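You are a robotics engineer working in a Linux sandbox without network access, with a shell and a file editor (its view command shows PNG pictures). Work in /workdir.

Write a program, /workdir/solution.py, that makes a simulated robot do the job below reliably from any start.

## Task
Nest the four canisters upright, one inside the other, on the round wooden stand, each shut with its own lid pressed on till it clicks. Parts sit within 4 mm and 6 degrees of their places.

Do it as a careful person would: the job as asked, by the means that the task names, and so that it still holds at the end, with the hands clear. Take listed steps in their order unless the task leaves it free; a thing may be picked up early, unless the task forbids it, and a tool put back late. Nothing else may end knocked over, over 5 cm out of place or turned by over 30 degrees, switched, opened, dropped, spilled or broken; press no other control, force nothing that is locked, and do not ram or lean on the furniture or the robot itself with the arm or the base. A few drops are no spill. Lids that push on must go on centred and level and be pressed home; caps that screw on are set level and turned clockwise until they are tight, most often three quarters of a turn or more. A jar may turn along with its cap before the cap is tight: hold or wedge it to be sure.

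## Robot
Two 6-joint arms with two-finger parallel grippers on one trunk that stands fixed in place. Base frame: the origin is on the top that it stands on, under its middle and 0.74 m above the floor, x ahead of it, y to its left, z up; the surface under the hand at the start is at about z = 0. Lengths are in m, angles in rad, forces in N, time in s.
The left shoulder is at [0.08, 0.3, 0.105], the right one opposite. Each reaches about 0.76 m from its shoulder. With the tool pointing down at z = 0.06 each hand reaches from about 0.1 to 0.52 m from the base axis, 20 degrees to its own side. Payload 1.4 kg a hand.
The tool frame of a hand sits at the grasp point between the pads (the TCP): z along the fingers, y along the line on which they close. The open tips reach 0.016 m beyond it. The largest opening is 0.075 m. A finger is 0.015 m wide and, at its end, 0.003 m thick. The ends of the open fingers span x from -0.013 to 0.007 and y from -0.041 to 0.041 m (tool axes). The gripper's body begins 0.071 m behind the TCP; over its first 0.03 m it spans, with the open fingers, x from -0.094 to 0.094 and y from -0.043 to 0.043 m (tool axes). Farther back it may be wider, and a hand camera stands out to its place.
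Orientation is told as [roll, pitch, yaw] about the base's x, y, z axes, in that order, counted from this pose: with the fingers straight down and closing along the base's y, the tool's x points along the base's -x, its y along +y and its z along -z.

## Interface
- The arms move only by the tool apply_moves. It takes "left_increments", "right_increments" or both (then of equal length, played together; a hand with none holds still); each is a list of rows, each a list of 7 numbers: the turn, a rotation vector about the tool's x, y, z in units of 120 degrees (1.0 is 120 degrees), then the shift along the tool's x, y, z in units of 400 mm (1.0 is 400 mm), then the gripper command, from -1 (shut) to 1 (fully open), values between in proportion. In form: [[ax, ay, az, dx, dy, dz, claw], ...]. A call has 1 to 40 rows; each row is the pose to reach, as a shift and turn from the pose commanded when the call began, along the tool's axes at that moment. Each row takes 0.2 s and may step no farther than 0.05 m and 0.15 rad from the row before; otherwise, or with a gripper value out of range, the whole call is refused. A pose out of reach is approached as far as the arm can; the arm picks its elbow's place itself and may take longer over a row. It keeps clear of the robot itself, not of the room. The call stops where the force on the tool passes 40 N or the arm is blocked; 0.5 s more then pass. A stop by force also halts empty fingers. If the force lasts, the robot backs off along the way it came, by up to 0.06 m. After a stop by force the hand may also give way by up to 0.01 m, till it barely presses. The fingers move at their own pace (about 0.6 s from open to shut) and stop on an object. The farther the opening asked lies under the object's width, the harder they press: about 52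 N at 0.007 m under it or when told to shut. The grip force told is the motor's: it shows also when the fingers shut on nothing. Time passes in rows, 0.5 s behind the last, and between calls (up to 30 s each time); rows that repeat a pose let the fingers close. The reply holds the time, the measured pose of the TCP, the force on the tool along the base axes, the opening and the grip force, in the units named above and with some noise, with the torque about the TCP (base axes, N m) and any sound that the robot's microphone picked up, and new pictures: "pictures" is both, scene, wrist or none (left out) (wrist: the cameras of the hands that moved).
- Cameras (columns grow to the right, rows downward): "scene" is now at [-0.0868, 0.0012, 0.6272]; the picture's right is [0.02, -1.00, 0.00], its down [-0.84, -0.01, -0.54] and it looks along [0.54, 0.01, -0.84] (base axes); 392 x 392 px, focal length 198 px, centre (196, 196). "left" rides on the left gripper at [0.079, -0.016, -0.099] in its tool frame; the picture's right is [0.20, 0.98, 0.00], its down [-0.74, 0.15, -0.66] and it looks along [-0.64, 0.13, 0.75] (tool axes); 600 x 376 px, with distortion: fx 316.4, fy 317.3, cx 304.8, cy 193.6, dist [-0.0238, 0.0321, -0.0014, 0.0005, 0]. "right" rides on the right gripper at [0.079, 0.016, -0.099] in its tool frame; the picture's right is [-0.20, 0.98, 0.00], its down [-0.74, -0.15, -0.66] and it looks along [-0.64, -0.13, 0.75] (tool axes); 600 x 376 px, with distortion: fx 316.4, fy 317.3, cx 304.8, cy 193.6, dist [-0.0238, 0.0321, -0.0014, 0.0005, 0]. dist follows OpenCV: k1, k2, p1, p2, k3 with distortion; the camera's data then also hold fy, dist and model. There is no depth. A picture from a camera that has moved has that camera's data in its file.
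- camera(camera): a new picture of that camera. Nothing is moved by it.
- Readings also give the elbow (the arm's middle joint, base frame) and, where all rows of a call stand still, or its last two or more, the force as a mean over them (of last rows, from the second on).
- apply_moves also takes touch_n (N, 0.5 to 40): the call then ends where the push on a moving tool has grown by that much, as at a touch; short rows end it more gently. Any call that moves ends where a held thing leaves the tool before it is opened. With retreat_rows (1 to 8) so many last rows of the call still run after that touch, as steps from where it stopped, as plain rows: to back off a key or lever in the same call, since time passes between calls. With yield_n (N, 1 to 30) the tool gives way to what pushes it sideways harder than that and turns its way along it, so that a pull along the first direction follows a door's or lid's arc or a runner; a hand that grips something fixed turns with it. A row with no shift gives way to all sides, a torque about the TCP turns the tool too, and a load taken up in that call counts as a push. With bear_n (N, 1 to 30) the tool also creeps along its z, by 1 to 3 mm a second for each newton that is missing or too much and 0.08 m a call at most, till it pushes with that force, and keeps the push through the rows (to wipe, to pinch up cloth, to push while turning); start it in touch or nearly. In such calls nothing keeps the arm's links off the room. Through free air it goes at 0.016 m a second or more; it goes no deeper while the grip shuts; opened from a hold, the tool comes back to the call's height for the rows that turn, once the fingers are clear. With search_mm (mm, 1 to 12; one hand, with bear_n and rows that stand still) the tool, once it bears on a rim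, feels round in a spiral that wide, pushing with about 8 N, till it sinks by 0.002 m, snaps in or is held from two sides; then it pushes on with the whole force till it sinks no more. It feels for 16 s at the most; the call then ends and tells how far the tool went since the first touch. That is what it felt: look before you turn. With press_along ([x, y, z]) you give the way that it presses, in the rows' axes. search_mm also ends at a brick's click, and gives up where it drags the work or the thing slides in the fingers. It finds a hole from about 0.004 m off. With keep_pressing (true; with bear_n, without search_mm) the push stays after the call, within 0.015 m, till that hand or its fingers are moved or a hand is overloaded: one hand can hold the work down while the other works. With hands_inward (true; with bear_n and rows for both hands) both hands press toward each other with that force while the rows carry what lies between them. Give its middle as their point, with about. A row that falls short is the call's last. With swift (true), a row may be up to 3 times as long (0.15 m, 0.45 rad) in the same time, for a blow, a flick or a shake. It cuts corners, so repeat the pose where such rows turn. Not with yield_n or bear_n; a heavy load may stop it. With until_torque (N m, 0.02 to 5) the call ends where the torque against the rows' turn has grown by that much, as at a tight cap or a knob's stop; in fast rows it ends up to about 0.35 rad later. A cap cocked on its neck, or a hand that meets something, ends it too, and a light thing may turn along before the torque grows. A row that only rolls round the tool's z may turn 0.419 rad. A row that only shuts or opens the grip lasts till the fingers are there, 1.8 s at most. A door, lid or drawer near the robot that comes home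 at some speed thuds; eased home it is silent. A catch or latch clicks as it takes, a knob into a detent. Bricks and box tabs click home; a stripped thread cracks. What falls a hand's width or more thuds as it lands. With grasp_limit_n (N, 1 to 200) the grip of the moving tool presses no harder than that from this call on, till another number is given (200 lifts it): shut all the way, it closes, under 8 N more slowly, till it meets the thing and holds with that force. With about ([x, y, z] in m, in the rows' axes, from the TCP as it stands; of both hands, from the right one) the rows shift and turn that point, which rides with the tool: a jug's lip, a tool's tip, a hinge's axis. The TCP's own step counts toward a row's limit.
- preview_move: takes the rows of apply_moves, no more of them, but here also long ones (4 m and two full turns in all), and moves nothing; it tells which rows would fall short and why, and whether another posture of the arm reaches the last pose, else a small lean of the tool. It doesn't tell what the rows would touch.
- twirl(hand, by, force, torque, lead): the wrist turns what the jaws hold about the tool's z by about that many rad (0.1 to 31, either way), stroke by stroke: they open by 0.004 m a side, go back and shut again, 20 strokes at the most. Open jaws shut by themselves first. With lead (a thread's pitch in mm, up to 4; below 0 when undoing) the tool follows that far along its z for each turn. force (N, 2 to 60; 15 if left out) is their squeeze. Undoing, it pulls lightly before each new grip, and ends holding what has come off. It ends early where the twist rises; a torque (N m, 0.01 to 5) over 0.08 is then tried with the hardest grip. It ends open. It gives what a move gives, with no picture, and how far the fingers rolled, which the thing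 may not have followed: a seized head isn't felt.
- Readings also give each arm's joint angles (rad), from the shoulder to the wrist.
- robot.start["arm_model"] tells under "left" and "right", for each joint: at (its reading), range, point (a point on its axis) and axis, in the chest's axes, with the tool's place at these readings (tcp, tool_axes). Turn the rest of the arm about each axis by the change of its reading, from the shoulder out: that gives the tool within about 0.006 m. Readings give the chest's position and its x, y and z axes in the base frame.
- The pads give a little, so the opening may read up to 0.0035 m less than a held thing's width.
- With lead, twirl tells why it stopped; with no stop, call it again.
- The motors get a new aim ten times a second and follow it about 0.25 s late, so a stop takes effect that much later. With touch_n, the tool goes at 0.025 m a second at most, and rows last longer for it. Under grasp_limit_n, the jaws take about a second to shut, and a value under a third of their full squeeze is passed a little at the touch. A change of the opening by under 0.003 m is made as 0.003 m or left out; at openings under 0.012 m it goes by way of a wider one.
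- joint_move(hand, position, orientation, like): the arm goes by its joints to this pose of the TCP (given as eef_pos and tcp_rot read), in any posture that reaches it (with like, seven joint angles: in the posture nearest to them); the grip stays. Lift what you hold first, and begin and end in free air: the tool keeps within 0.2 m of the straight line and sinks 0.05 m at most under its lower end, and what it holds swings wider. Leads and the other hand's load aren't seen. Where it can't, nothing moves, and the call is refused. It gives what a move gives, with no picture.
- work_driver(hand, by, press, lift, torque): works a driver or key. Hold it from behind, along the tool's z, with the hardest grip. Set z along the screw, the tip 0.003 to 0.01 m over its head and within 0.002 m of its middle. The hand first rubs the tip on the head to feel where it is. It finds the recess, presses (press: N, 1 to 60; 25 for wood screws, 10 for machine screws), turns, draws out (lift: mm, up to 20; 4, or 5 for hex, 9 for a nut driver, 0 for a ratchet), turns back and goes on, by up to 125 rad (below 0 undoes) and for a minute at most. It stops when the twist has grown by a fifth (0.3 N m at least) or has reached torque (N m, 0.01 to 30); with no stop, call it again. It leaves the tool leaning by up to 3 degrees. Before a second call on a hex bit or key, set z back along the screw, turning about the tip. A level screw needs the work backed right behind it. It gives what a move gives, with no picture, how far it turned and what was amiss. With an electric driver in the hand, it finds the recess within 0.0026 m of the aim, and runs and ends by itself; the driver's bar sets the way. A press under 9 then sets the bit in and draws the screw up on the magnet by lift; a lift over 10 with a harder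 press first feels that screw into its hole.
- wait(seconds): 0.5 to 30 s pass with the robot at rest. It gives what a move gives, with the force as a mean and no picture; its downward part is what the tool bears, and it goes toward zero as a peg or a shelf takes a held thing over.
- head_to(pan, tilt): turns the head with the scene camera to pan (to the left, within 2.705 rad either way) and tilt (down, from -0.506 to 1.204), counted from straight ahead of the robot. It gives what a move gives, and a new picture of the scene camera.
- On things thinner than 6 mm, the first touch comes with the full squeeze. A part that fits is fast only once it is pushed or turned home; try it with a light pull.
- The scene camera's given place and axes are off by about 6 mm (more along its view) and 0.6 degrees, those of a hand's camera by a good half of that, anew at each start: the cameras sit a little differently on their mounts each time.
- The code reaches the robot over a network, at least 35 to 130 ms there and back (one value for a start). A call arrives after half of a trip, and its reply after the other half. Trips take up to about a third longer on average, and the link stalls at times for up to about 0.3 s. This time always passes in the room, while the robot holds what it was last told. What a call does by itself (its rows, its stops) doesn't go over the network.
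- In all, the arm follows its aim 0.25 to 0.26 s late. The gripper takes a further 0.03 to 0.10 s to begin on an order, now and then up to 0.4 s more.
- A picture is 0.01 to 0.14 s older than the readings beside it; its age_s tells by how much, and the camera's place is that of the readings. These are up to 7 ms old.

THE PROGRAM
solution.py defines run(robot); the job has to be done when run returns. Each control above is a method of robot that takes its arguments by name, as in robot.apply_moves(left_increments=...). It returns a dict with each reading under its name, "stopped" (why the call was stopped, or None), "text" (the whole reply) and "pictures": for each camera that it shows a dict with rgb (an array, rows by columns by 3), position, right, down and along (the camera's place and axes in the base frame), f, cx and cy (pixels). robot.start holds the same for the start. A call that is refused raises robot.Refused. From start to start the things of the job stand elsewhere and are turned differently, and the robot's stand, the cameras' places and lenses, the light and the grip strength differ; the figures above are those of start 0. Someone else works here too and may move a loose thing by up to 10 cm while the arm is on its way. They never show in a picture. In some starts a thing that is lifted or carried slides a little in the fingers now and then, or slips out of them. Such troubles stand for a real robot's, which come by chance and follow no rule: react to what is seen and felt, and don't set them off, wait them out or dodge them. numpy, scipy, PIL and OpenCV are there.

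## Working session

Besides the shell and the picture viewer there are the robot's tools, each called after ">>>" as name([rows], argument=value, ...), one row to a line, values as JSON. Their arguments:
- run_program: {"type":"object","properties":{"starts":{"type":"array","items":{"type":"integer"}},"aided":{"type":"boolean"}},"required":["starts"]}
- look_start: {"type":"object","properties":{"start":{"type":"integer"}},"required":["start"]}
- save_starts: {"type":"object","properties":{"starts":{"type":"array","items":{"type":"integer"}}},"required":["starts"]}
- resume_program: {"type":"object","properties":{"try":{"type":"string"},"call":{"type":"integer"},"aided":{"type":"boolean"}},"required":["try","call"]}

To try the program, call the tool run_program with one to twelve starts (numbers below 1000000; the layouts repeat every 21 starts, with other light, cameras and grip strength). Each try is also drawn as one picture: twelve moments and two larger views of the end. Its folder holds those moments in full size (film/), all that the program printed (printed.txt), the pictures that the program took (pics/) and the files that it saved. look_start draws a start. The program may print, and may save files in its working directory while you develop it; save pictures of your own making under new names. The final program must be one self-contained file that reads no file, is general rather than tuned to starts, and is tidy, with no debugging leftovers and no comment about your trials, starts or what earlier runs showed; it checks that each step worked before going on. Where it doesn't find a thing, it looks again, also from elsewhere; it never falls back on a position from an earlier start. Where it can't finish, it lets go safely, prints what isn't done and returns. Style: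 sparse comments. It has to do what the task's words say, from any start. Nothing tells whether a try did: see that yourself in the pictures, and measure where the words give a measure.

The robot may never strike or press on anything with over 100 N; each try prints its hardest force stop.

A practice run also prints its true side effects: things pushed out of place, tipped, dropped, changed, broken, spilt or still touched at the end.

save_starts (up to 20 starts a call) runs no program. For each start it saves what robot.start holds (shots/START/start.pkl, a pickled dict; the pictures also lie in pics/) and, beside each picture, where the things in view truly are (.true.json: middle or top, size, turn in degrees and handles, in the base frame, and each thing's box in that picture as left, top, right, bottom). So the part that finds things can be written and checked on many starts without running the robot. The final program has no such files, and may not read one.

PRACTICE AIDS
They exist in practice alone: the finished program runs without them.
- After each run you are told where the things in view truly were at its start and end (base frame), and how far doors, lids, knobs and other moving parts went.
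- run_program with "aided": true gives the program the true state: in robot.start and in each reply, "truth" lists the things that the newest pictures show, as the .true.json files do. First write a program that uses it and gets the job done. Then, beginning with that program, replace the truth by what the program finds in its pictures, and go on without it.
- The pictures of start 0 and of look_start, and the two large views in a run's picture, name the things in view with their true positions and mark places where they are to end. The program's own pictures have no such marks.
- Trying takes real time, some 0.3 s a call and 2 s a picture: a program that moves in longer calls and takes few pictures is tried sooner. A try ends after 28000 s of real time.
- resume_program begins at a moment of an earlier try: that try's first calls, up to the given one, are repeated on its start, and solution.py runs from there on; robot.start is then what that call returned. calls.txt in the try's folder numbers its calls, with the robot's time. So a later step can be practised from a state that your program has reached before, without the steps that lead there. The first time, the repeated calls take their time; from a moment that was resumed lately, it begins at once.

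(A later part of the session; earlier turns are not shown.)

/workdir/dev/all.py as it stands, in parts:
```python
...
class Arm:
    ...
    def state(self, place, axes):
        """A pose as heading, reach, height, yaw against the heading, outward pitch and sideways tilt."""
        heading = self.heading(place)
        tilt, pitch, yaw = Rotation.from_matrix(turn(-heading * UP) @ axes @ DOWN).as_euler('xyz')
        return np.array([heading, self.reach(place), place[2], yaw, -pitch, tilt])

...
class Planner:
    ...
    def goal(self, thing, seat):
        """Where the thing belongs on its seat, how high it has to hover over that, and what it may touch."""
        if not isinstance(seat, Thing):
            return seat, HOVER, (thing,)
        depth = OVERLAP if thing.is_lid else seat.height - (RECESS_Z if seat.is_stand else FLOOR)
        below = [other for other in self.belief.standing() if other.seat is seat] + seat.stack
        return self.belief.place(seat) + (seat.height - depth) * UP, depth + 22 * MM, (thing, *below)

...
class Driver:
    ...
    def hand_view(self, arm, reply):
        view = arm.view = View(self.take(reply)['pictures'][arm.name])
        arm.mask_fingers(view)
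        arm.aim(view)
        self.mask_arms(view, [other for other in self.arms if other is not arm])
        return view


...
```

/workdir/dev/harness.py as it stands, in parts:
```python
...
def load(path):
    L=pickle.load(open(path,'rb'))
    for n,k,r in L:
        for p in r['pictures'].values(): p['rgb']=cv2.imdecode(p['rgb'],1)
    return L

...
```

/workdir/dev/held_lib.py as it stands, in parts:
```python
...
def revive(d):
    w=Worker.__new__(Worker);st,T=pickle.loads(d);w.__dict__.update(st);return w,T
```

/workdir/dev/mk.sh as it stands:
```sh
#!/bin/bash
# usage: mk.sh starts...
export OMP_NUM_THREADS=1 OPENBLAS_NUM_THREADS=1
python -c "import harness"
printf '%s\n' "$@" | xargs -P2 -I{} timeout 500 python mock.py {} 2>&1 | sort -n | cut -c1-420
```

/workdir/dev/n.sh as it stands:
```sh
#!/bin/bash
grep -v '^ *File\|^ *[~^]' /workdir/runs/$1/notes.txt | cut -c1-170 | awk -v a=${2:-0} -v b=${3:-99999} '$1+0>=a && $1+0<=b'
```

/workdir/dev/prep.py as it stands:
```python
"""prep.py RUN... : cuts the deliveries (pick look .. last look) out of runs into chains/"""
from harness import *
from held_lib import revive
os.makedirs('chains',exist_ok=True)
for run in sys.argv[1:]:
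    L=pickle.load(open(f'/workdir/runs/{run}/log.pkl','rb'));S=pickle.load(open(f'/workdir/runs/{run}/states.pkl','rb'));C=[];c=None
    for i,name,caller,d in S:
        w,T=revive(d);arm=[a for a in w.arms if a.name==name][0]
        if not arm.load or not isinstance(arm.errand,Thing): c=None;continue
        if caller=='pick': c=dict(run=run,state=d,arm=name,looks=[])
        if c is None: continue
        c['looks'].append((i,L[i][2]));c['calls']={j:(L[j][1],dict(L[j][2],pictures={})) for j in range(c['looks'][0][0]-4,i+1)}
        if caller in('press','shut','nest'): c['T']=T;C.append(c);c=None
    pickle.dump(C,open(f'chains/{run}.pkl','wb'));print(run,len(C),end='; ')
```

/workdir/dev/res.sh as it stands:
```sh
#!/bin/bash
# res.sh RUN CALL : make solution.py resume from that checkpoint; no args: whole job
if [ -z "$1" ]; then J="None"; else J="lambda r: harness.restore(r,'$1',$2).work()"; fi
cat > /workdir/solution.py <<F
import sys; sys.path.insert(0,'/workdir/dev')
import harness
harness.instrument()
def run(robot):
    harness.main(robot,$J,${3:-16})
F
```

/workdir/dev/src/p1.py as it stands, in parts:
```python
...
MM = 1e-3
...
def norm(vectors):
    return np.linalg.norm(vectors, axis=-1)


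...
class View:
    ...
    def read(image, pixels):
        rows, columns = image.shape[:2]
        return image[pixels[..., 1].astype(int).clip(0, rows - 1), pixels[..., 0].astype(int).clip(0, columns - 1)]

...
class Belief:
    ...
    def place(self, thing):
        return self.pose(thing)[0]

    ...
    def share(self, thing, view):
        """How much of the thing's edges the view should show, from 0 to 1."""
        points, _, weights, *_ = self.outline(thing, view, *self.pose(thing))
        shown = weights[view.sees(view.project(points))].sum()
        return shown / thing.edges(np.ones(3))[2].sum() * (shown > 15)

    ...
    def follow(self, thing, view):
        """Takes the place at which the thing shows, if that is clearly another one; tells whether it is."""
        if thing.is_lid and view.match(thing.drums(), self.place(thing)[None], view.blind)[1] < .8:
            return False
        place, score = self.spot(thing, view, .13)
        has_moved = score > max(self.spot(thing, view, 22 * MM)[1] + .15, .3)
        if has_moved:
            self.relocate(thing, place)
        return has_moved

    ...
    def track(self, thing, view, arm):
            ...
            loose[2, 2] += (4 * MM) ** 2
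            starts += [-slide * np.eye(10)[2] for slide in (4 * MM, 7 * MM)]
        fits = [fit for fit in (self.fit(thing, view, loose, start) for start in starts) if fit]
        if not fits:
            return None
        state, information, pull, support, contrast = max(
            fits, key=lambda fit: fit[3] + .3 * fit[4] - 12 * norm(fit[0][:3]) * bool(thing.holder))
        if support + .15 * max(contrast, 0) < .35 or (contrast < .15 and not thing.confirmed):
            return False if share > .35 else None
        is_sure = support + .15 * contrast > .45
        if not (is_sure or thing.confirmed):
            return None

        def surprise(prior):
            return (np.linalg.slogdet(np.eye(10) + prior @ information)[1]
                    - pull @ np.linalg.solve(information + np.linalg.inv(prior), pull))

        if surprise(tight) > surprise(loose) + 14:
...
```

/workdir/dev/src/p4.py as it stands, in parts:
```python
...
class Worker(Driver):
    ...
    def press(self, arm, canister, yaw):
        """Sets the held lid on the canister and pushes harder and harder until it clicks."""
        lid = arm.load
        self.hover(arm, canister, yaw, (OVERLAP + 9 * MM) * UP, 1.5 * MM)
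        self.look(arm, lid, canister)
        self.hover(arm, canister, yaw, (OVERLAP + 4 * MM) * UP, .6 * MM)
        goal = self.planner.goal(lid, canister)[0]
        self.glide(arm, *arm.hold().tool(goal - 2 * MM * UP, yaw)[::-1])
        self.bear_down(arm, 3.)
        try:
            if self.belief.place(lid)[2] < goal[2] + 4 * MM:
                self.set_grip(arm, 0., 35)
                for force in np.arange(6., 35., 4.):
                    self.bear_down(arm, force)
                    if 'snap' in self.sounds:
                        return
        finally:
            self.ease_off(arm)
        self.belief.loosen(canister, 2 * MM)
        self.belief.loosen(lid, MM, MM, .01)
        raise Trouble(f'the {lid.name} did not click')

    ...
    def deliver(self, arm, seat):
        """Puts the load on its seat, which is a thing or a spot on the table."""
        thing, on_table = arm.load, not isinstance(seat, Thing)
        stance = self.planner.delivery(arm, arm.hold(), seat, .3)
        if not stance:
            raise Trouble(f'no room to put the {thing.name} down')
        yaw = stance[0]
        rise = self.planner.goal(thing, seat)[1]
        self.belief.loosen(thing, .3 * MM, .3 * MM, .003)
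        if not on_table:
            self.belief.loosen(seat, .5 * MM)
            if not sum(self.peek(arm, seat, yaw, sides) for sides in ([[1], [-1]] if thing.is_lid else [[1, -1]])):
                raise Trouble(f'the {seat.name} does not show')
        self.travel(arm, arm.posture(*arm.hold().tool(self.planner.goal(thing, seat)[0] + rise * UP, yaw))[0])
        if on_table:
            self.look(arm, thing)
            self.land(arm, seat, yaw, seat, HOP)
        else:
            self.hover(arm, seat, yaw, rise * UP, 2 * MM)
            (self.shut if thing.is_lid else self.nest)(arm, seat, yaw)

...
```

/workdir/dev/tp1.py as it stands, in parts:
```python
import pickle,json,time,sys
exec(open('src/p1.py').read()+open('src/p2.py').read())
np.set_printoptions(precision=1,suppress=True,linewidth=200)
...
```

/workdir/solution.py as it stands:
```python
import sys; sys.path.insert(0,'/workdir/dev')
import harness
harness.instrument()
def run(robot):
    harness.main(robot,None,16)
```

```bash
cd /workdir/dev; cat held_lib.py; python - <<'E'
from harness import *
from held_lib import revive
for run,call,name in (('034_start12',161,'coffee canister'),):
    L=load(f'/workdir/runs/{run}/log.pkl');S=pickle.load(open(f'/workdir/runs/{run}/states.pkl','rb'))
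    for i,an,caller,d in S:
        if i==call:
            w,T=revive(d);arm=[a for a in w.arms if a.name==an][0];v=w.hand_view(arm,L[i][2]);print(w.belief.share(w.things[name],v))
import glob
for f in sorted(glob.glob('/workdir/runs/034*')):
    L=load(f'{f}/log.pkl');S=pickle.load(open(f'{f}/states.pkl','rb'));o=[]
    for i,an,caller,d in S:
        w,T=revive(d);arm=[a for a in w.arms if a.name==an][0]
        if arm.load and isinstance(arm.errand,Thing) and caller!='pick':
            v=w.hand_view(arm,L[i][2]);o.append('%s%.2f'%(caller[0],w.belief.share(arm.errand,v)))
    print(f[-7:],' '.join(o))
E
./n.sh 034_start16 170 200
```

```text
from harness import *
def revive(d):
    w=Worker.__new__(Worker);st,T=pickle.loads(d);w.__dict__.update(st);return w,T
0.3922413793103447
start10 p0.71 p0.79 s0.00 p0.69 n0.79 p0.75 p0.74 s0.31 p0.76 n0.82 p0.58 p0.46 s0.00 p0.60 n0.00 p0.71 n0.73 p0.75 p0.75 s0.00
start12 p1.00 p0.75 s0.45 p0.66 n0.85 p0.69 p0.75 s0.39 d0.70 p0.62 p0.83 s0.23 p0.75 n0.83 p0.59 p0.58 s0.00 p0.66 n0.00 p0.35 n0.87 p0.72 p0.44 s0.00
start13 p0.79 p0.68 s0.00 p0.69 n0.81 p0.79 p0.76 s0.23 p0.71 n0.79 p0.64 p0.51 s0.00 p0.36 n0.14 p0.68 n0.85 p0.65 p0.58 s0.00
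start15 p0.77 p0.68 s0.00 p0.69 n0.79 p0.78 p0.85 s0.00 p0.67 n0.84 p0.57 p0.62 s0.00 p1.00 n0.00 p0.68 n0.84 p0.62 p0.48 s0.00
start16 p0.81 p0.68 s0.00 p0.70 n0.82 p0.81 p0.74 s0.22 p0.81 p0.70 s0.00 p0.63 n0.84 p0.61 p0.63 s0.00 p0.68 n0.00 p0.51 n0.87 p0.46 p0.49 s0.00
start18 p0.87 p0.69 s0.00 p0.79 n0.80 p0.78 p0.75 s0.00 p0.73 n0.80 p0.58 p0.63 s0.00 p0.90 n0.00 p0.63 n0.85 p0.60 p0.48 s0.00
start19 p0.74 p0.90 s0.00 p0.63 n0.76 p0.77 p0.70 s0.00 p0.72 n0.83 p0.53 p0.59 s0.00 p0.95 n0.00 p0.67 n0.69 p0.59 p0.43 s0.00
start20 p0.75 p0.66 s0.00 p0.71 n0.82 p0.81 p0.60 s0.00 p0.73 n0.79 p0.77 p0.63 s0.00 p0.83 n0.00 p0.53 n0.87 p0.45 p0.65 s0.00
_start8 p0.71 p0.55 s0.00 p0.68 p0.36 d0.00 p0.56 p0.64 s0.00 p0.84 n0.80 p0.83 p0.76 s0.00 p0.68 n0.79 p0.61 p0.32 s0.00 p0.89 n0.00 p0.70 n0.69 p0.45 p0.68 s0.00
_start9 p0.60 p0.64 s0.00 p0.70 n0.78 p0.79 p0.79 s0.00 p0.77 d0.00 d0.00 d0.00 d0.00 d0.00 d0.00 d0.00
172     see sma+58/69/0.1 tea+63/75/2.9 cof+61/73/1.6 sug+66/49/4.6
174     see sma+57/50/0.0 tea+60/76/2.3 cof+64/62/2.0
178     see sma+54/46/0.1 cof?17/23/9.2 sug+68/70/3.3
181     bear 3.0 z 97.1 [444.4  25.4] [2.7, -2.3, 4.5]
182     bear 0.0 z 97.4 [444.4  24.6] [4.9, -4.8, 3.1]
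183     bear 0.0 z 97.2 [444.4  24.5] [-0.5, -0.7, -0.2]
183    TROUBLE in deliver the small lid did not click
184 unload left
184 deliver left coffee
186     see sma+59/69/0.2 tea+60/82/3.1 cof+58/73/0.7 sug+63/59/1.9
188     see sma+57/62/0.1 tea+53/76/2.3 cof+61/31/2.2
193     see sma+55/43/0.0 sug+69/74/1.3
198     bear 3.0 z 91.5 [445.4  24.5] [2.1, -1.4, 4.5]
199     bear 6.0 z 91.1 [445.3  24.6] [2.0, -1.3, 6.9]
200     bear 10.0 z 90.6 [445.3  24.6] [-2.8, 1.3, 7.3]
```

```bash
cd /workdir/dev; python - <<'E'
import re
def sub(f,a,b):
    s=open(f).read();assert s.count(a)==1,(a,s.count(a));open(f,'w').write(s.replace(a,b))
sub('src/p1.py',"[1] + .15, .3)","[1] + .15, .42)")
sub('src/p1.py',"return False if share > .35 else None\n        is_sure = support + .15 * contrast > .45","return False if share > (.5 if arm.load else .35) else None\n        is_sure = support + .15 * contrast > .45 + 4 * norm(state[:3]) * (thing.confirmed and not thing.holder)")
sub('src/p4.py',"""                    if 'snap' in self.sounds:
                        return
""","""                    if 'snap' in self.sounds:
                        return
                    if self.belief.place(lid)[2] < goal[2] - 10 * MM:
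                        break
""")
sub('src/p4.py',"""else [[1, -1]])):
                raise""","""else [[1, -1]])):
                seat.confirmed = False
                raise""")
E
awk 'length>120{print FILENAME": "FNR": "length}' src/*.py; ./mk.sh 0 1 8 9; grep -h -B3 "snap" ../runs/034*/notes.txt | grep -v "^--" | head -12 | cut -c1-120
```

```text
src/p2.py: 105: 121
src/p4.py: 31: 121
src/p4.py: 113: 125
0 OK   r:tea/0.05>(0.30,-0.02) l:tin/0.05 l:tea/0.05 r:sma/0.60>(0.30,-0.02) l:sma/0.05 l:cof/0.33 r:med/0.20 r:flo/0.33 r:sug/0.74 l:lar/0.60 16s
1 OK   l:tin/0.60 r:cof/0.05>(0.18,-0.08) l:tea/0.60 l:sma/0.20 r:sug/0.60>(0.44,-0.18) r:cof/0.33 l:med/0.05>(0.16,0.08) r:med/0.20 l:flo/0.74>(0.40,0.48) l:flo/0.20 l:sug/0.86>(0.40,0.48) l:sug/0.46 l:lar/0.20 20s
8 OK   l:tin/0.33 r:cof/0.46>(0.42,0.06) l:tea/0.33 l:sma/0.20 l:sug/0.46>(0.28,0.60) l:cof/0.33 l:med/0.20 l:flo/0.33 l:sug/0.46 l:lar/0.20 16s
9 OK   l:tea/0.60>(0.18,0.06) r:tin/0.05 r:tea/0.33 l:sma/0.20>(0.18,0.08) r:sma/0.20 r:cof/0.46 r:med/0.20 r:flo/0.60 r:sug/0.46 r:lar/0.20 13s
102     bear 6.0 z 64.6 [218.3  43.4] [0.6, -1.0, 6.8]
103     bear 10.0 z 64.3 [218.4  43.2] [-0.2, -0.6, 9.5]
104     bear 14.0 z 63.9 [218.6  43. ] [0.4, 0.6, 13.7]
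105    ! None snap
187     bear 6.0 z 100.3 [343.7 122.5] [0.5, 1.6, 6.6]
188     bear 10.0 z 99.0 [343.2 121.7] [-1.2, -1.2, 9.2]
189     bear 14.0 z 97.4 [341.2 121.3] [-0.2, 0.5, 12.7]
190    ! None snap
250     bear 10.0 z 118.4 [ 237.9 -128.5] [-0.6, -0.7, 7.6]
251     bear 14.0 z 117.9 [ 237.6 -128.7] [0.4, 0.7, 14.0]
252     bear 18.0 z 117.0 [ 236.9 -129.3] [0.2, -0.4, 17.7]
253    ! None snap
```

```bash
cd /workdir/dev; ./res.sh
```

```text
(no output)
```

>>> run_program(starts=[8,9,42,44,46,49,59,55], aided=true)

```text
start 8: the program ran to its end; ended at 925 s after 443 calls; force stops 0; side effects: none; picture: runs/035_start8/film.png
truly, at the start (base frame, m): wooden stand middle [0.372, 0.251, 0.011], turned -89.0 degrees; flour canister middle [0.477, 0.477, 0.062], turned -105.0 degrees; sugar canister middle [0.575, 0.194, 0.048], turned 17.0 degrees; coffee canister middle [0.542, -0.091, 0.035], turned -105.0 degrees; tea canister middle [0.434, 0.633, 0.021], turned -96.0 degrees; large canister lid middle [0.247, 0.03, 0.014], turned -166.0 degrees; medium canister lid middle [0.295, 0.435, 0.014], turned 180.0 degrees; small canister lid middle [0.296, 0.606, 0.014], turned -171.0 degrees; tiny canister lid middle [0.183, -0.145, 0.014], turned 69.0 degrees
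truly, at the end (base frame, m): wooden stand middle [0.372, 0.251, 0.011], turned -89.0 degrees; flour canister middle [0.374, 0.251, 0.072], turned -133.0 degrees; large canister lid middle [0.374, 0.251, 0.139], turned -119.0 degrees
183 => tea [ 1. -1. 4.] nudges 2; 269 => coffee [0. 1. 4.] nudges 0; 334 => flour [ 2. 0. 10.] nudges 0; 381 => sugar [-1. 0. 4.] nudges 1; 420 => flour [ 2. 0. 10.] nudges 0; 422 calls 423 pics 106 real 896 cpu 51

start 9: the program ran to its end; ended at 1018 s after 459 calls; force stops 0; side effects: none; picture: runs/035_start9/film.png
truly, at the start (base frame, m): wooden stand middle [0.331, -0.2, 0.011], turned -91.0 degrees; flour canister middle [0.572, -0.116, 0.062], turned -165.0 degrees; sugar canister middle [0.48, -0.382, 0.048], turned -90.0 degrees; coffee canister middle [0.375, -0.605, 0.035], turned -19.0 degrees; tea canister middle [0.566, 0.056, 0.021], turned -115.0 degrees; large canister lid middle [0.281, -0.424, 0.014], turned 178.0 degrees; medium canister lid middle [0.328, 0.008, 0.014], turned 177.0 degrees; small canister lid middle [0.514, 0.183, 0.014], turned 60.0 degrees; tiny canister lid middle [0.232, -0.601, 0.014], turned 121.0 degrees
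truly, at the end (base frame, m): wooden stand middle [0.331, -0.201, 0.011], turned -90.0 degrees; flour canister middle [0.33, -0.202, 0.072], turned -166.0 degrees; sugar canister middle [0.329, -0.202, 0.062], turned -62.0 degrees; coffee canister middle [0.329, -0.201, 0.052], turned 46.0 degrees; large canister lid middle [0.33, -0.202, 0.139], turned -133.0 degrees; medium canister lid middle [0.329, -0.202, 0.116], turned 146.0 degrees; small canister lid middle [0.329, -0.201, 0.093], turned -36.0 degrees
195 => tea [0. 0. 4.] nudges 0; 236 => MOVED sugar 0.59/0.18 err 8; 294 => coffee [0. 0. 4.] nudges 0; 366 => flour [-2. -1. 10.] nudges 0; 397 => sugar [0. 0. 4.] nudges 0; 434 => flour [-1. -1. 10.] nudges 0; 436 calls 437 pics 124 real 956 cpu 59

start 42: the program ran to its end; ended at 1204 s after 559 calls; force stops 0; side effects: none; picture: runs/035_start42/film.png
truly, at the start (base frame, m): wooden stand middle [0.465, -0.042, 0.011], turned 91.0 degrees; flour canister middle [0.174, -0.15, 0.062], turned -10.0 degrees; sugar canister middle [0.195, 0.091, 0.048], turned -82.0 degrees; coffee canister middle [0.243, 0.283, 0.035], turned 107.0 degrees; tea canister middle [0.487, -0.395, 0.021], turned -108.0 degrees; large canister lid middle [0.485, 0.16, 0.014], turned 0.0 degrees; medium canister lid middle [0.537, -0.239, 0.014], turned -77.0 degrees; small canister lid middle [0.607, -0.439, 0.014], turned 12.0 degrees; tiny canister lid middle [0.458, 0.323, 0.014], turned 73.0 degrees
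truly, at the end (base frame, m): wooden stand middle [0.465, -0.042, 0.011], turned 91.0 degrees; flour canister middle [0.465, -0.042, 0.072], turned -42.0 degrees; large canister lid middle [0.465, -0.042, 0.139], turned -71.0 degrees
142 => tea [0. 0. 4.] nudges 0; 230 => coffee [0. 0. 4.] nudges 0; 302 T deliver the hand is held up; 381 T grasp the flour has moved; 416 => flour [ 0. 0. 10.] nudges 0; 470 => sugar [0. 0. 4.] nudges 1; 534 => flour [ 0. 0. 10.] nudges 0; 536 calls 537 pics 122 real 1143 cpu 63

start 44: the program ran to its end; ended at 968 s after 462 calls; force stops 0; side effects: none; picture: runs/035_start44/film.png
truly, at the start (base frame, m): wooden stand middle [0.425, -0.15, 0.011], turned 90.0 degrees; flour canister middle [0.305, -0.407, 0.062], turned -107.0 degrees; sugar canister middle [0.21, -0.068, 0.048], turned 47.0 degrees; coffee canister middle [0.296, 0.178, 0.035], turned 39.0 degrees; tea canister middle [0.37, -0.591, 0.021], turned 175.0 degrees; large canister lid middle [0.608, 0.06, 0.014], turned 93.0 degrees; medium canister lid middle [0.563, -0.347, 0.014], turned -2.0 degrees; small canister lid middle [0.483, -0.485, 0.014], turned -179.0 degrees; tiny canister lid middle [0.507, 0.284, 0.014], turned -37.0 degrees
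truly, at the end (base frame, m): wooden stand middle [0.425, -0.15, 0.011], turned 90.0 degrees; flour canister middle [0.425, -0.15, 0.072], turned -57.0 degrees; large canister lid middle [0.425, -0.15, 0.139], turned 30.0 degrees
133 => tea [0. 0. 4.] nudges 0; 232 => coffee [ 0. -1. 4.] nudges 1; 304 T deliver the hand does not get there; 338 => flour [ 1. 0. 10.] nudges 0; 368 => sugar [0. 0. 4.] nudges 0; 437 => flour [ 0. 0. 10.] nudges 0; 439 calls 440 pics 104 real 955 cpu 53

start 46: the program ran to its end; ended at 962 s after 437 calls; force stops 0; side effects: none; picture: runs/035_start46/film.png
truly, at the start (base frame, m): wooden stand middle [0.404, -0.162, 0.011], turned 134.0 degrees; flour canister middle [0.333, -0.405, 0.062], turned -139.0 degrees; sugar canister middle [0.165, -0.104, 0.048], turned 115.0 degrees; coffee canister middle [0.087, 0.084, 0.035], turned 65.0 degrees; tea canister middle [0.666, -0.404, 0.021], turned 33.0 degrees; large canister lid middle [0.309, 0.038, 0.014], turned 46.0 degrees; medium canister lid middle [0.597, -0.053, 0.014], turned 20.0 degrees; small canister lid middle [0.696, -0.263, 0.014], turned -96.0 degrees; tiny canister lid middle [0.285, 0.221, 0.014], turned -2.0 degrees
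truly, at the end (base frame, m): wooden stand middle [0.405, -0.161, 0.011], turned 134.0 degrees; flour canister middle [0.406, -0.161, 0.072], turned -101.0 degrees; sugar canister middle [0.406, -0.163, 0.062], turned 95.0 degrees; large canister lid middle [0.406, -0.161, 0.139], turned 14.0 degrees; small canister lid middle [0.406, -0.163, 0.093], turned -72.0 degrees
145 => tea [-1. -1. 4.] nudges 0; 249 => coffee [0. 0. 4.] nudges 0; 325 => flour [ 1. -2. 10.] nudges 0; 372 => sugar [0. 0. 4.] nudges 1; 411 => flour [ 1. 0. 10.] nudges 0; 413 calls 414 pics 100 real 926 cpu 47

start 49: the program ran to its end; ended at 950 s after 442 calls; force stops 0; side effects: none; picture: runs/035_start49/film.png
truly, at the start (base frame, m): wooden stand middle [0.425, -0.25, 0.011], turned 90.0 degrees; flour canister middle [0.218, -0.404, 0.062], turned 102.0 degrees; sugar canister middle [0.242, -0.145, 0.048], turned 88.0 degrees; coffee canister middle [0.364, 0.207, 0.035], turned 118.0 degrees; tea canister middle [0.305, -0.649, 0.021], turned -40.0 degrees; large canister lid middle [0.449, -0.003, 0.014], turned -5.0 degrees; medium canister lid middle [0.541, -0.441, 0.014], turned 9.0 degrees; small canister lid middle [0.582, -0.613, 0.014], turned 137.0 degrees; tiny canister lid middle [0.545, 0.163, 0.014], turned -14.0 degrees
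truly, at the end (base frame, m): wooden stand middle [0.425, -0.249, 0.011], turned 90.0 degrees; flour canister middle [0.423, -0.248, 0.072], turned 142.0 degrees; sugar canister middle [0.423, -0.248, 0.062], turned 75.0 degrees; large canister lid middle [0.423, -0.248, 0.139], turned -35.0 degrees; medium canister lid middle [0.423, -0.248, 0.116], turned 33.0 degrees; small canister lid middle [0.423, -0.249, 0.093], turned 178.0 degrees
138 => tea [0. 0. 4.] nudges 0; 251 => coffee [1. 0. 4.] nudges 1; 328 => flour [-2. 1. 10.] nudges 0; 379 => sugar [0. 0. 4.] nudges 1; 418 => flour [-2. 1. 10.] nudges 0; 420 calls 421 pics 103 real 917 cpu 52

start 59: the program ran to its end; ended at 821 s after 400 calls; force stops 0; side effects: none; picture: runs/035_start59/film.png
truly, at the start (base frame, m): wooden stand middle [0.375, -0.25, 0.011], turned -90.0 degrees; flour canister middle [0.518, 0.015, 0.062], turned 178.0 degrees; sugar canister middle [0.587, -0.308, 0.048], turned -117.0 degrees; coffee canister middle [0.438, -0.473, 0.035], turned -96.0 degrees; tea canister middle [0.429, 0.157, 0.021], turned 152.0 degrees; large canister lid middle [0.299, -0.451, 0.014], turned -180.0 degrees; medium canister lid middle [0.158, -0.158, 0.014], turned -163.0 degrees; small canister lid middle [0.154, 0.06, 0.014], turned 80.0 degrees; tiny canister lid middle [0.416, -0.647, 0.014], turned 54.0 degrees
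truly, at the end (base frame, m): wooden stand middle [0.375, -0.25, 0.011], turned -90.0 degrees; flour canister middle [0.372, -0.25, 0.072], turned 174.0 degrees; sugar canister middle [0.372, -0.25, 0.062], turned -87.0 degrees; coffee canister middle [0.371, -0.25, 0.052], turned -62.0 degrees; tea canister middle [0.371, -0.249, 0.043], turned 40.0 degrees; large canister lid middle [0.372, -0.25, 0.139], turned -139.0 degrees; medium canister lid middle [0.372, -0.25, 0.116], turned -169.0 degrees; tiny canister lid middle [0.371, -0.249, 0.07], turned 108.0 degrees
140 => tea [0. 1. 4.] nudges 0; 224 => coffee [ 0. -1. 4.] nudges 0; 290 => flour [-2. 0. 10.] nudges 0; 336 => sugar [-1. 0. 4.] nudges 1; 375 => flour [-3. 0. 10.] nudges 0; 377 calls 378 pics 100 real 803 cpu 46

start 55: the program ran to its end; ended at 851 s after 428 calls; force stops 0; side effects: none; picture: runs/035_start55/film.png
truly, at the start (base frame, m): wooden stand middle [0.494, 0.272, 0.011], turned 1.0 degrees; flour canister middle [0.281, 0.293, 0.062], turned 79.0 degrees; sugar canister middle [0.3, 0.474, 0.048], turned -167.0 degrees; coffee canister middle [0.358, 0.69, 0.035], turned 104.0 degrees; tea canister middle [0.293, -0.049, 0.021], turned -51.0 degrees; large canister lid middle [0.512, 0.496, 0.014], turned -18.0 degrees; medium canister lid middle [0.47, 0.061, 0.014], turned 62.0 degrees; small canister lid middle [0.163, 0.113, 0.014], turned 82.0 degrees; tiny canister lid middle [0.499, 0.749, 0.014], turned 137.0 degrees
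truly, at the end (base frame, m): wooden stand middle [0.494, 0.272, 0.011], turned 1.0 degrees; flour canister middle [0.494, 0.272, 0.072], turned 55.0 degrees; large canister lid middle [0.494, 0.272, 0.139], turned -45.0 degrees
160 => tea [1. 0. 4.] nudges 1; 227 => coffee [0. 0. 4.] nudges 0; 303 => flour [ 0. 1. 10.] nudges 0; 365 => sugar [-1. 0. 4.] nudges 2; 404 => flour [ 0. 0. 10.] nudges 0; 406 calls 407 pics 100 real 845 cpu 46
```

```bash
cd /workdir/dev; ./n.sh 035_start42 262 420 | grep -v " bear " | cut -c1-130; echo; ./n.sh 035_start44 280 340 | grep -v " bear "| cut -c1-130
```

```text
262    ! None snap
265     let go [ 0.6  0.9 87.5]
267     shut sugar
267 advance flour stand
267 park left
268     stays stand 0.00/-1.00 err 3
268 pick right flour p0.33 y77 0.927
272     see flo+70/87/3.2 sug+63/54/0.9
274     see flo+69/77/2.1 sug+60/47/0.7
278     see flo+59/34/8.2 sug+67/62/1.5
279     held [   3.2  -70.9 -111.8   13.3   -2.6] planned [   4.5  -77.  -115.8] w 3.6 lag [ 2.5  0.2 -2.8  9.5  3.7  2.1]
279 deliver right stand
282     see flo+57/54/12.7 sta+73/57/2.8
288     see flo+66/27/1.1 lar+56/56/1.1
302    TROUBLE in deliver the hand is held up
304 unload right
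304 deliver right stand
306     see flo+51/53/25.0 sta+74/53/0.8
311     see flo+58/41/5.2 lar+57/63/0.3
323    TROUBLE in deliver the hand is held up
325 unload right
325 deliver right stand
328     see flo?29/12/7.5 sta+70/46/0.6
334     see flo?39/40/30.7 lar+61/63/0.8
342    TROUBLE in deliver the hand is held up
344 unload right
344 deliver right stand
347     see flo?27/7/3.9 sta+70/47/0.6
354     see flo?27/8/3.4 lar+62/68/0.4
361    TROUBLE in deliver the hand is held up
363 unload right
363 deliver right [ 260. -100.    0.]
366     see flo?31/11/5.1 sug+66/51/0.2
374     let go [-201.1  -50.8    4.7]
376 advance flour stand
376 park left
377     stays flour 0.19/0.12 err 24
377 pick right flour p0.33 y-77 0.786
381     see flo+68/89/25.9 sta+67/58/2.2
381    TROUBLE in grasp the flour canister has moved
381 advance flour stand
381 park left
382 pick right flour p0.33 y-77 0.774
385     see flo+66/87/1.8 sta+66/54/1.3
388     see flo+68/83/2.0 sta+67/51/0.7
392     see flo+68/80/4.0 sta+61/50/1.0
393     held [   6.4   75.2 -114.8   -1.3    0.1] planned [   4.5   77.  -115.8] w 3.2 lag [-2.1 -1.1 -5.2  7.1  6.3 -0.1]
393 deliver right stand
395     see flo+74/61/2.5 sta+63/86/1.6
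402     see flo+77/56/2.3
412     let go [-0.6  0.5 10.1]
414 advance flour stand
414 park left
416     check flour true [ 0.  0. 10.] tilt 0 believed [-0.4  1.2 10. ]
416     see flo+70/55/1.8 sta+64/20/1.0 lar+59/64/0.7
416     => flour [ 0.  0. 10.] tilt 0 nudges 0
416 advance sugar flour
416 park left
417     stays stand 0.15/-1.00 err 3
417 pick right sugar p0.74 y-0 1.237
420     see sug+56/56/0.6 lar+58/59/1.0

280     see flo+71/79/1.1
284     see flo+67/68/3.9
285     held [   3.    76.1 -116.2    4.9    7.9] planned [   3.9   77.  -116.3] w 4.1 lag [ 1.1 10.5 -8.1  6.   1.3  1.5]
285 deliver right stand
288     see flo+67/73/6.2 sta+70/77/0.7
292     see flo+68/76/2.5
304    TROUBLE in deliver the hand does not get there
305 unload right
305 deliver right stand
307     see flo+70/76/1.7 sta+70/78/0.3
312     see flo+69/80/6.7
323    TROUBLE in deliver the hand does not get there
324 unload right
324 deliver right stand
326     see flo+77/78/5.5 sta+70/79/0.3
330     see flo+76/78/2.5
334     let go [ 1.2  0.7 11.8]
336 advance flour stand
336 park left
338     check flour true [ 1.  0. 10.] tilt 0 believed [ 1.1  1.3 10. ]
338     see flo+73/55/1.0 sta+64/37/0.6
338     => flour [ 1.  0. 10.] tilt 0 nudges 0
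338 advance sugar flour
338 park left
339     stays stand 0.14/-1.00 err 1
339 pick right sugar p0.60 y-0 0.995
```

```bash
cd /workdir/dev; python prep.py 035_start{8,9,42,44,46,49,59,55}; echo; python final.py 035_start{8,9,42,44,46,49,59,55}; grep -h "check" ../runs/035*/notes.txt | sed 's/tilt 0//' | tr -s ' ' | cut -c1-80
```

```text
035_start8 8; 035_start9 8; 035_start42 9; 035_start44 8; 035_start46 8; 035_start49 8; 035_start59 8; 035_start55 8; 
035_start8 flo 422:2.0 | sug 422:1.0 | cof 422:0.0 | tea 219:0.0
035_start9 flo 436:1.4 | sug 436:1.0 | cof 436:1.0 | tea 265:0.0
035_start42 flo 536:0.0 | sug 536:0.0 | cof 476:7.2 | tea 189:0.0
035_start44 flo 439:0.0 | sug 419:0.0 | cof 374:2.0 | tea 212:0.0
035_start46 flo 413:1.0 | sug 413:2.0 | cof 413:0.0 | tea 216:0.0
035_start49 flo 420:2.2 | sug 420:0.0 | cof 420:1.0 | tea 199:0.0
035_start59 flo 377:3.0 | sug 377:0.0 | cof 377:1.0 | tea 377:1.0
035_start55 flo 406:0.0 | sug 406:1.4 | cof 267:1.0 | tea 184:1.0
142 check tea true [0. 0. 4.] believed [0.1 0.1 4. ]
230 check coffee true [0. 0. 4.] believed [-0.1 0.2 4. ]
416 check flour true [ 0. 0. 10.] believed [-0.4 1.2 10. ]
449 check sugar true [-2. -2. 4.] believed [-1.4 -2.9 4. ]
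470 check sugar true [0. 0. 4.] believed [-0.3 -1.5 4. ]
534 check flour true [ 0. 0. 10.] believed [ 0.4 0.4 10. ]
133 check tea true [0. 0. 4.] believed [ 0.4 -0.2 4. ]
213 check coffee true [ 1. -2. 4.] believed [ 0.9 -1.4 4. ]
232 check coffee true [ 0. -1. 4.] believed [ 0.1 -1. 4. ]
338 check flour true [ 1. 0. 10.] believed [ 1.1 1.3 10. ]
368 check sugar true [0. 0. 4.] believed [ 0.2 -0.9 4. ]
437 check flour true [ 0. 0. 10.] believed [ 0.2 0.4 10. ]
145 check tea true [-1. -1. 4.] believed [-0.1 -0.8 4. ]
249 check coffee true [0. 0. 4.] believed [0.1 0.2 4. ]
325 check flour true [ 1. -2. 10.] believed [ 0.9 -1.6 10. ]
356 check sugar true [1. 0. 4.] believed [ 1.4 -0.1 4. ]
372 check sugar true [0. 0. 4.] believed [ 0.6 -0.1 4. ]
411 check flour true [ 1. 0. 10.] believed [ 0.3 -0.2 10. ]
138 check tea true [0. 0. 4.] believed [ 0.1 -0.4 4. ]
234 check coffee true [-1. -1. 4.] believed [-0.8 -1. 4. ]
251 check coffee true [1. 0. 4.] believed [ 0.3 -0. 4. ]
328 check flour true [-2. 1. 10.] believed [-0.9 2.1 10. ]
362 check sugar true [2. 0. 4.] believed [ 1.9 -0.2 4. ]
379 check sugar true [0. 0. 4.] believed [ 0.4 -0.1 4. ]
418 check flour true [-2. 1. 10.] believed [-1.9 1. 10. ]
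140 check tea true [ 1. -1. 4.] believed [ 1.1 -1. 4. ]
160 check tea true [1. 0. 4.] believed [1.2 0.5 4. ]
227 check coffee true [0. 0. 4.] believed [ 0.4 -0.1 4. ]
303 check flour true [ 0. 1. 10.] believed [-0.2 -0.1 10. ]
329 check sugar true [ 1. -1. 4.] believed [ 0.6 -1.7 4. ]
347 check sugar true [0. 1. 4.] believed [0. 1.6 4. ]
365 check sugar true [-1. 0. 4.] believed [-0.4 0.4 4. ]
404 check flour true [ 0. 0. 10.] believed [-0. -0.2 10. ]
140 check tea true [0. 1. 4.] believed [0.3 0.1 4. ]
224 check coffee true [ 0. -1. 4.] believed [-0.1 0.1 4. ]
290 check flour true [-2. 0. 10.] believed [ 0.9 -0.1 10. ]
320 check sugar true [0. 0. 4.] believed [1.3 0.7 4. ]
336 check sugar true [-1. 0. 4.] believed [ 0.9 -0.1 4. ]
375 check flour true [-3. 0. 10.] believed [-2.3 -0.4 10. ]
148 check tea true [2. 1. 4.] believed [1.7 1. 4. ]
167 check tea true [ 1. -1. 4.] believed [ 1.1 -1.2 4. ]
183 check tea true [ 1. -1. 4.] believed [-0.2 -0.3 4. ]
269 check coffee true [0. 1. 4.] believed [0.3 0.6 4. ]
334 check flour true [ 2. 0. 10.] believed [ 0.9 0.1 10. ]
365 check sugar true [0. 0. 4.] believed [1.8 0.1 4. ]
381 check sugar true [-1. 0. 4.] believed [-0.2 0.4 4. ]
420 check flour true [ 2. 0. 10.] believed [ 1.7 -0.1 10. ]
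195 check tea true [0. 0. 4.] believed [-0.1 -0.6 4. ]
294 check coffee true [0. 0. 4.] believed [-0. 0.4 4. ]
366 check flour true [-2. -1. 10.] believed [-1.7 -0.6 10. ]
397 check sugar true [0. 0. 4.] believed [ 0.8 -0.2 4. ]
434 check flour true [-1. -1. 10.] believed [-0.6 -1.2 10. ]
```

```bash
cd /workdir; cat > dev/raw.py <<'E'
"""raw.py RUN side a b names : compact readings with truth"""
import sys; sys.path.insert(0,'/workdir/dev')
from harness import *
L=pickle.load(open(f'/workdir/runs/{sys.argv[1]}/log.pkl','rb'));side=sys.argv[2];last=None
for i in range(int(sys.argv[3]),int(sys.argv[4])):
    n,k,r=L[i];T={t['name'].split()[0]:t for t in r.get('truth',[])}
    f=lambda v,s=1,d=0:' '.join('%.*f'%(d,x*s) for x in v)
    print(i,n[:5],len(k.get(side+'_increments',[])),'|',f(r[side+'_eef_pos'],1e3),'|',f(r[side+'_tcp_rot'],57.3),'| F',f(r[side+'_contact_force']),'| w %.1f g %.0f'%(r[side+'_gripper_width']*1e3,r[side+'_grip_force']),r.get('heard') or '',(r['stopped'] or '')[:60],' '.join('%s(%s t%d)'%(x[:3],f([*T[x]['centre'][:2],T[x]['foot_top_z'][0]],1e3),T[x]['tilt']) for x in sys.argv[5:] if x in T))
E
python dev/raw.py 035_start42 right 275 305 flour wooden; python dev/raw.py 035_start42 right 320 376 flour | awk 'NR%4==0'
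```

```text
275 apply 3 | 105 -95 123 | 2 -21 53 | F 1 2 2 | w 30.6 g 0   flo(174 -150 0 t0) woo(465 -42 0 t0)
276 apply 1 | 106 -95 122 | 2 -21 53 | F 1 -0 0 | w 3.6 g 27   flo(176 -144 0 t1) woo(465 -42 0 t0)
277 apply 7 | 107 -96 160 | 2 -22 54 | F -1 0 -3 | w 3.6 g 27   flo(175 -143 36 t1) woo(465 -42 0 t0)
278 apply 1 | 107 -95 160 | 2 -22 54 | F -1 -1 -3 | w 3.6 g 27   flo(175 -143 36 t1) woo(465 -42 0 t0)
279 head_ 0 | 107 -95 160 | 2 -22 54 | F -2 -1 -3 | w 3.6 g 27   flo(175 -142 36 t1) woo(465 -42 0 t0)
280 apply 23 | 270 -83 178 | -1 -20 54 | F -3 -1 -4 | w 3.6 g 27   flo(333 -129 57 t2) woo(465 -42 0 t0)
281 apply 22 | 430 -173 160 | -2 -21 54 | F -3 -0 -3 | w 3.6 g 27   flo(493 -215 42 t2) woo(465 -42 0 t0)
282 apply 1 | 430 -173 160 | -2 -21 54 | F -4 0 -4 | w 3.6 g 27   flo(493 -215 42 t2) woo(465 -42 0 t0)
283 apply 25 | 405 3 169 | -1 -23 53 | F 2 0 1 | w 3.6 g 27   flo(471 -42 46 t2) woo(465 -42 0 t0)
284 apply 3 | 406 4 167 | -1 -23 53 | F -5 -5 -4 | w 3.6 g 27   flo(472 -42 45 t2) woo(465 -42 0 t0)
285 apply 5 | 407 4 160 | -1 -21 53 | F 5 4 2 | w 3.6 g 27   flo(471 -41 39 t1) woo(465 -42 0 t0)
286 apply 4 | 407 6 140 | -0 -20 54 | F 4 2 0 | w 3.6 g 27   flo(471 -41 18 t1) woo(465 -42 0 t0)
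287 apply 7 | 405 5 145 | -1 -21 53 | F 4 3 0 | w 3.6 g 27   flo(470 -42 24 t1) woo(465 -42 0 t0)
288 apply 1 | 405 5 145 | -1 -21 53 | F 3 3 1 | w 3.6 g 27   flo(470 -42 24 t1) woo(465 -42 0 t0)
289 apply 2 | 404 4 142 | -1 -21 53 | F 5 3 1 | w 3.6 g 27   flo(469 -43 21 t1) woo(465 -42 0 t0)
290 apply 6 | 405 5 143 | -1 -21 53 | F 6 6 2 | w 3.6 g 28   flo(470 -41 22 t1) woo(465 -42 0 t0)
291 apply 6 | 406 5 147 | -1 -22 53 | F 2 3 -0 | w 3.6 g 28   flo(470 -40 26 t1) woo(465 -42 0 t0)
292 apply 6 | 406 4 142 | -1 -21 53 | F 4 4 1 | w 3.6 g 27   flo(469 -41 21 t1) woo(465 -42 0 t0)
293 apply 4 | 403 3 131 | -0 -22 53 | F 2 2 1 | w 3.6 g 27   flo(467 -41 10 t1) woo(465 -42 0 t0)
294 apply 8 | 404 4 130 | -0 -22 53 | F 3 3 4 | w 3.6 g 28   flo(467 -41 10 t1) woo(465 -42 0 t0)
295 apply 8 | 410 6 136 | -1 -23 53 | F 2 2 5 | w 3.6 g 27   flo(477 -38 12 t5) woo(466 -42 0 t0)
296 apply 8 | 408 4 133 | -1 -22 53 | F 1 2 6 | w 3.6 g 27   flo(476 -39 9 t5) woo(466 -42 0 t0)
297 apply 8 | 406 3 133 | -1 -22 53 | F 0 3 7 | w 3.6 g 27   flo(474 -39 8 t6) woo(466 -42 0 t0)
298 apply 8 | 407 4 132 | -1 -22 53 | F -4 -1 6 | w 3.6 g 27   flo(475 -39 8 t6) woo(466 -42 0 t0)
299 apply 8 | 407 4 132 | -1 -22 53 | F -0 2 8 | w 3.6 g 27   flo(475 -39 8 t6) woo(466 -42 0 t0)
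300 apply 8 | 407 4 132 | -1 -22 53 | F -1 1 6 | w 3.6 g 27   flo(475 -39 8 t6) woo(466 -42 0 t0)
301 apply 8 | 407 4 132 | -1 -22 53 | F 2 2 8 | w 3.6 g 26   flo(475 -39 8 t6) woo(466 -42 0 t0)
302 apply 1 | 407 4 133 | -1 -22 53 | F -2 -2 -0 | w 3.6 g 27   flo(475 -39 8 t6) woo(466 -42 0 t0)
303 apply 5 | 412 6 149 | -1 -21 53 | F -4 -3 -4 | w 3.6 g 27   flo(478 -36 23 t5) woo(466 -42 0 t0)
304 joint 0 | 409 5 146 | -0 -21 53 | F -2 -1 -2 | w 3.6 g 26   flo(476 -38 20 t4) woo(466 -42 0 t0)
323 apply 1 | 396 -6 136 | -2 -23 54 | F -2 -2 -2 | w 4.0 g 28   flo(460 -57 11 t7)
327 apply 21 | 367 -158 158 | -1 -21 34 | F 2 2 1 | w 4.0 g 27   flo(408 -224 31 t7)
331 apply 6 | 402 17 154 | 0 -20 33 | F 5 4 1 | w 4.0 g 28   flo(444 -54 23 t8)
335 apply 2 | 401 16 143 | 0 -21 33 | F 4 3 1 | w 4.0 g 27   flo(443 -55 12 t8)
339 apply 7 | 402 18 140 | 0 -22 33 | F 3 3 11 | w 3.6 g 27   flo(445 -52 14 t6)
343 apply 5 | 409 21 151 | 0 -23 33 | F -4 -3 -4 | w 4.0 g 28   flo(452 -50 23 t7)
347 apply 1 | 368 -159 159 | -1 -21 34 | F 2 2 0 | w 4.0 g 27   flo(407 -227 29 t9)
351 apply 4 | 403 18 142 | 0 -20 33 | F 3 3 1 | w 4.0 g 27   flo(443 -54 8 t10)
355 apply 2 | 401 17 143 | 0 -21 33 | F 4 4 2 | w 4.0 g 27   flo(442 -55 10 t9)
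359 apply 8 | 406 18 137 | -0 -23 33 | F 3 2 8 | w 4.0 g 28   flo(450 -54 12 t8)
363 joint 0 | 401 17 150 | 1 -22 33 | F -2 -1 -2 | w 4.0 g 28   flo(442 -55 18 t9)
367 apply 8 | 192 -46 126 | 1 -23 45 | F 0 1 4 | w 4.0 g 27   flo(250 -109 -2 t7)
371 apply 6 | 188 -49 122 | 1 -22 46 | F -0 0 10 | w 3.6 g 27   flo(249 -111 -2 t5)
375 apply 8 | 175 -54 144 | 2 -16 46 | F -1 -2 -2 | w 29.5 g 0   flo(249 -116 0 t0)
```

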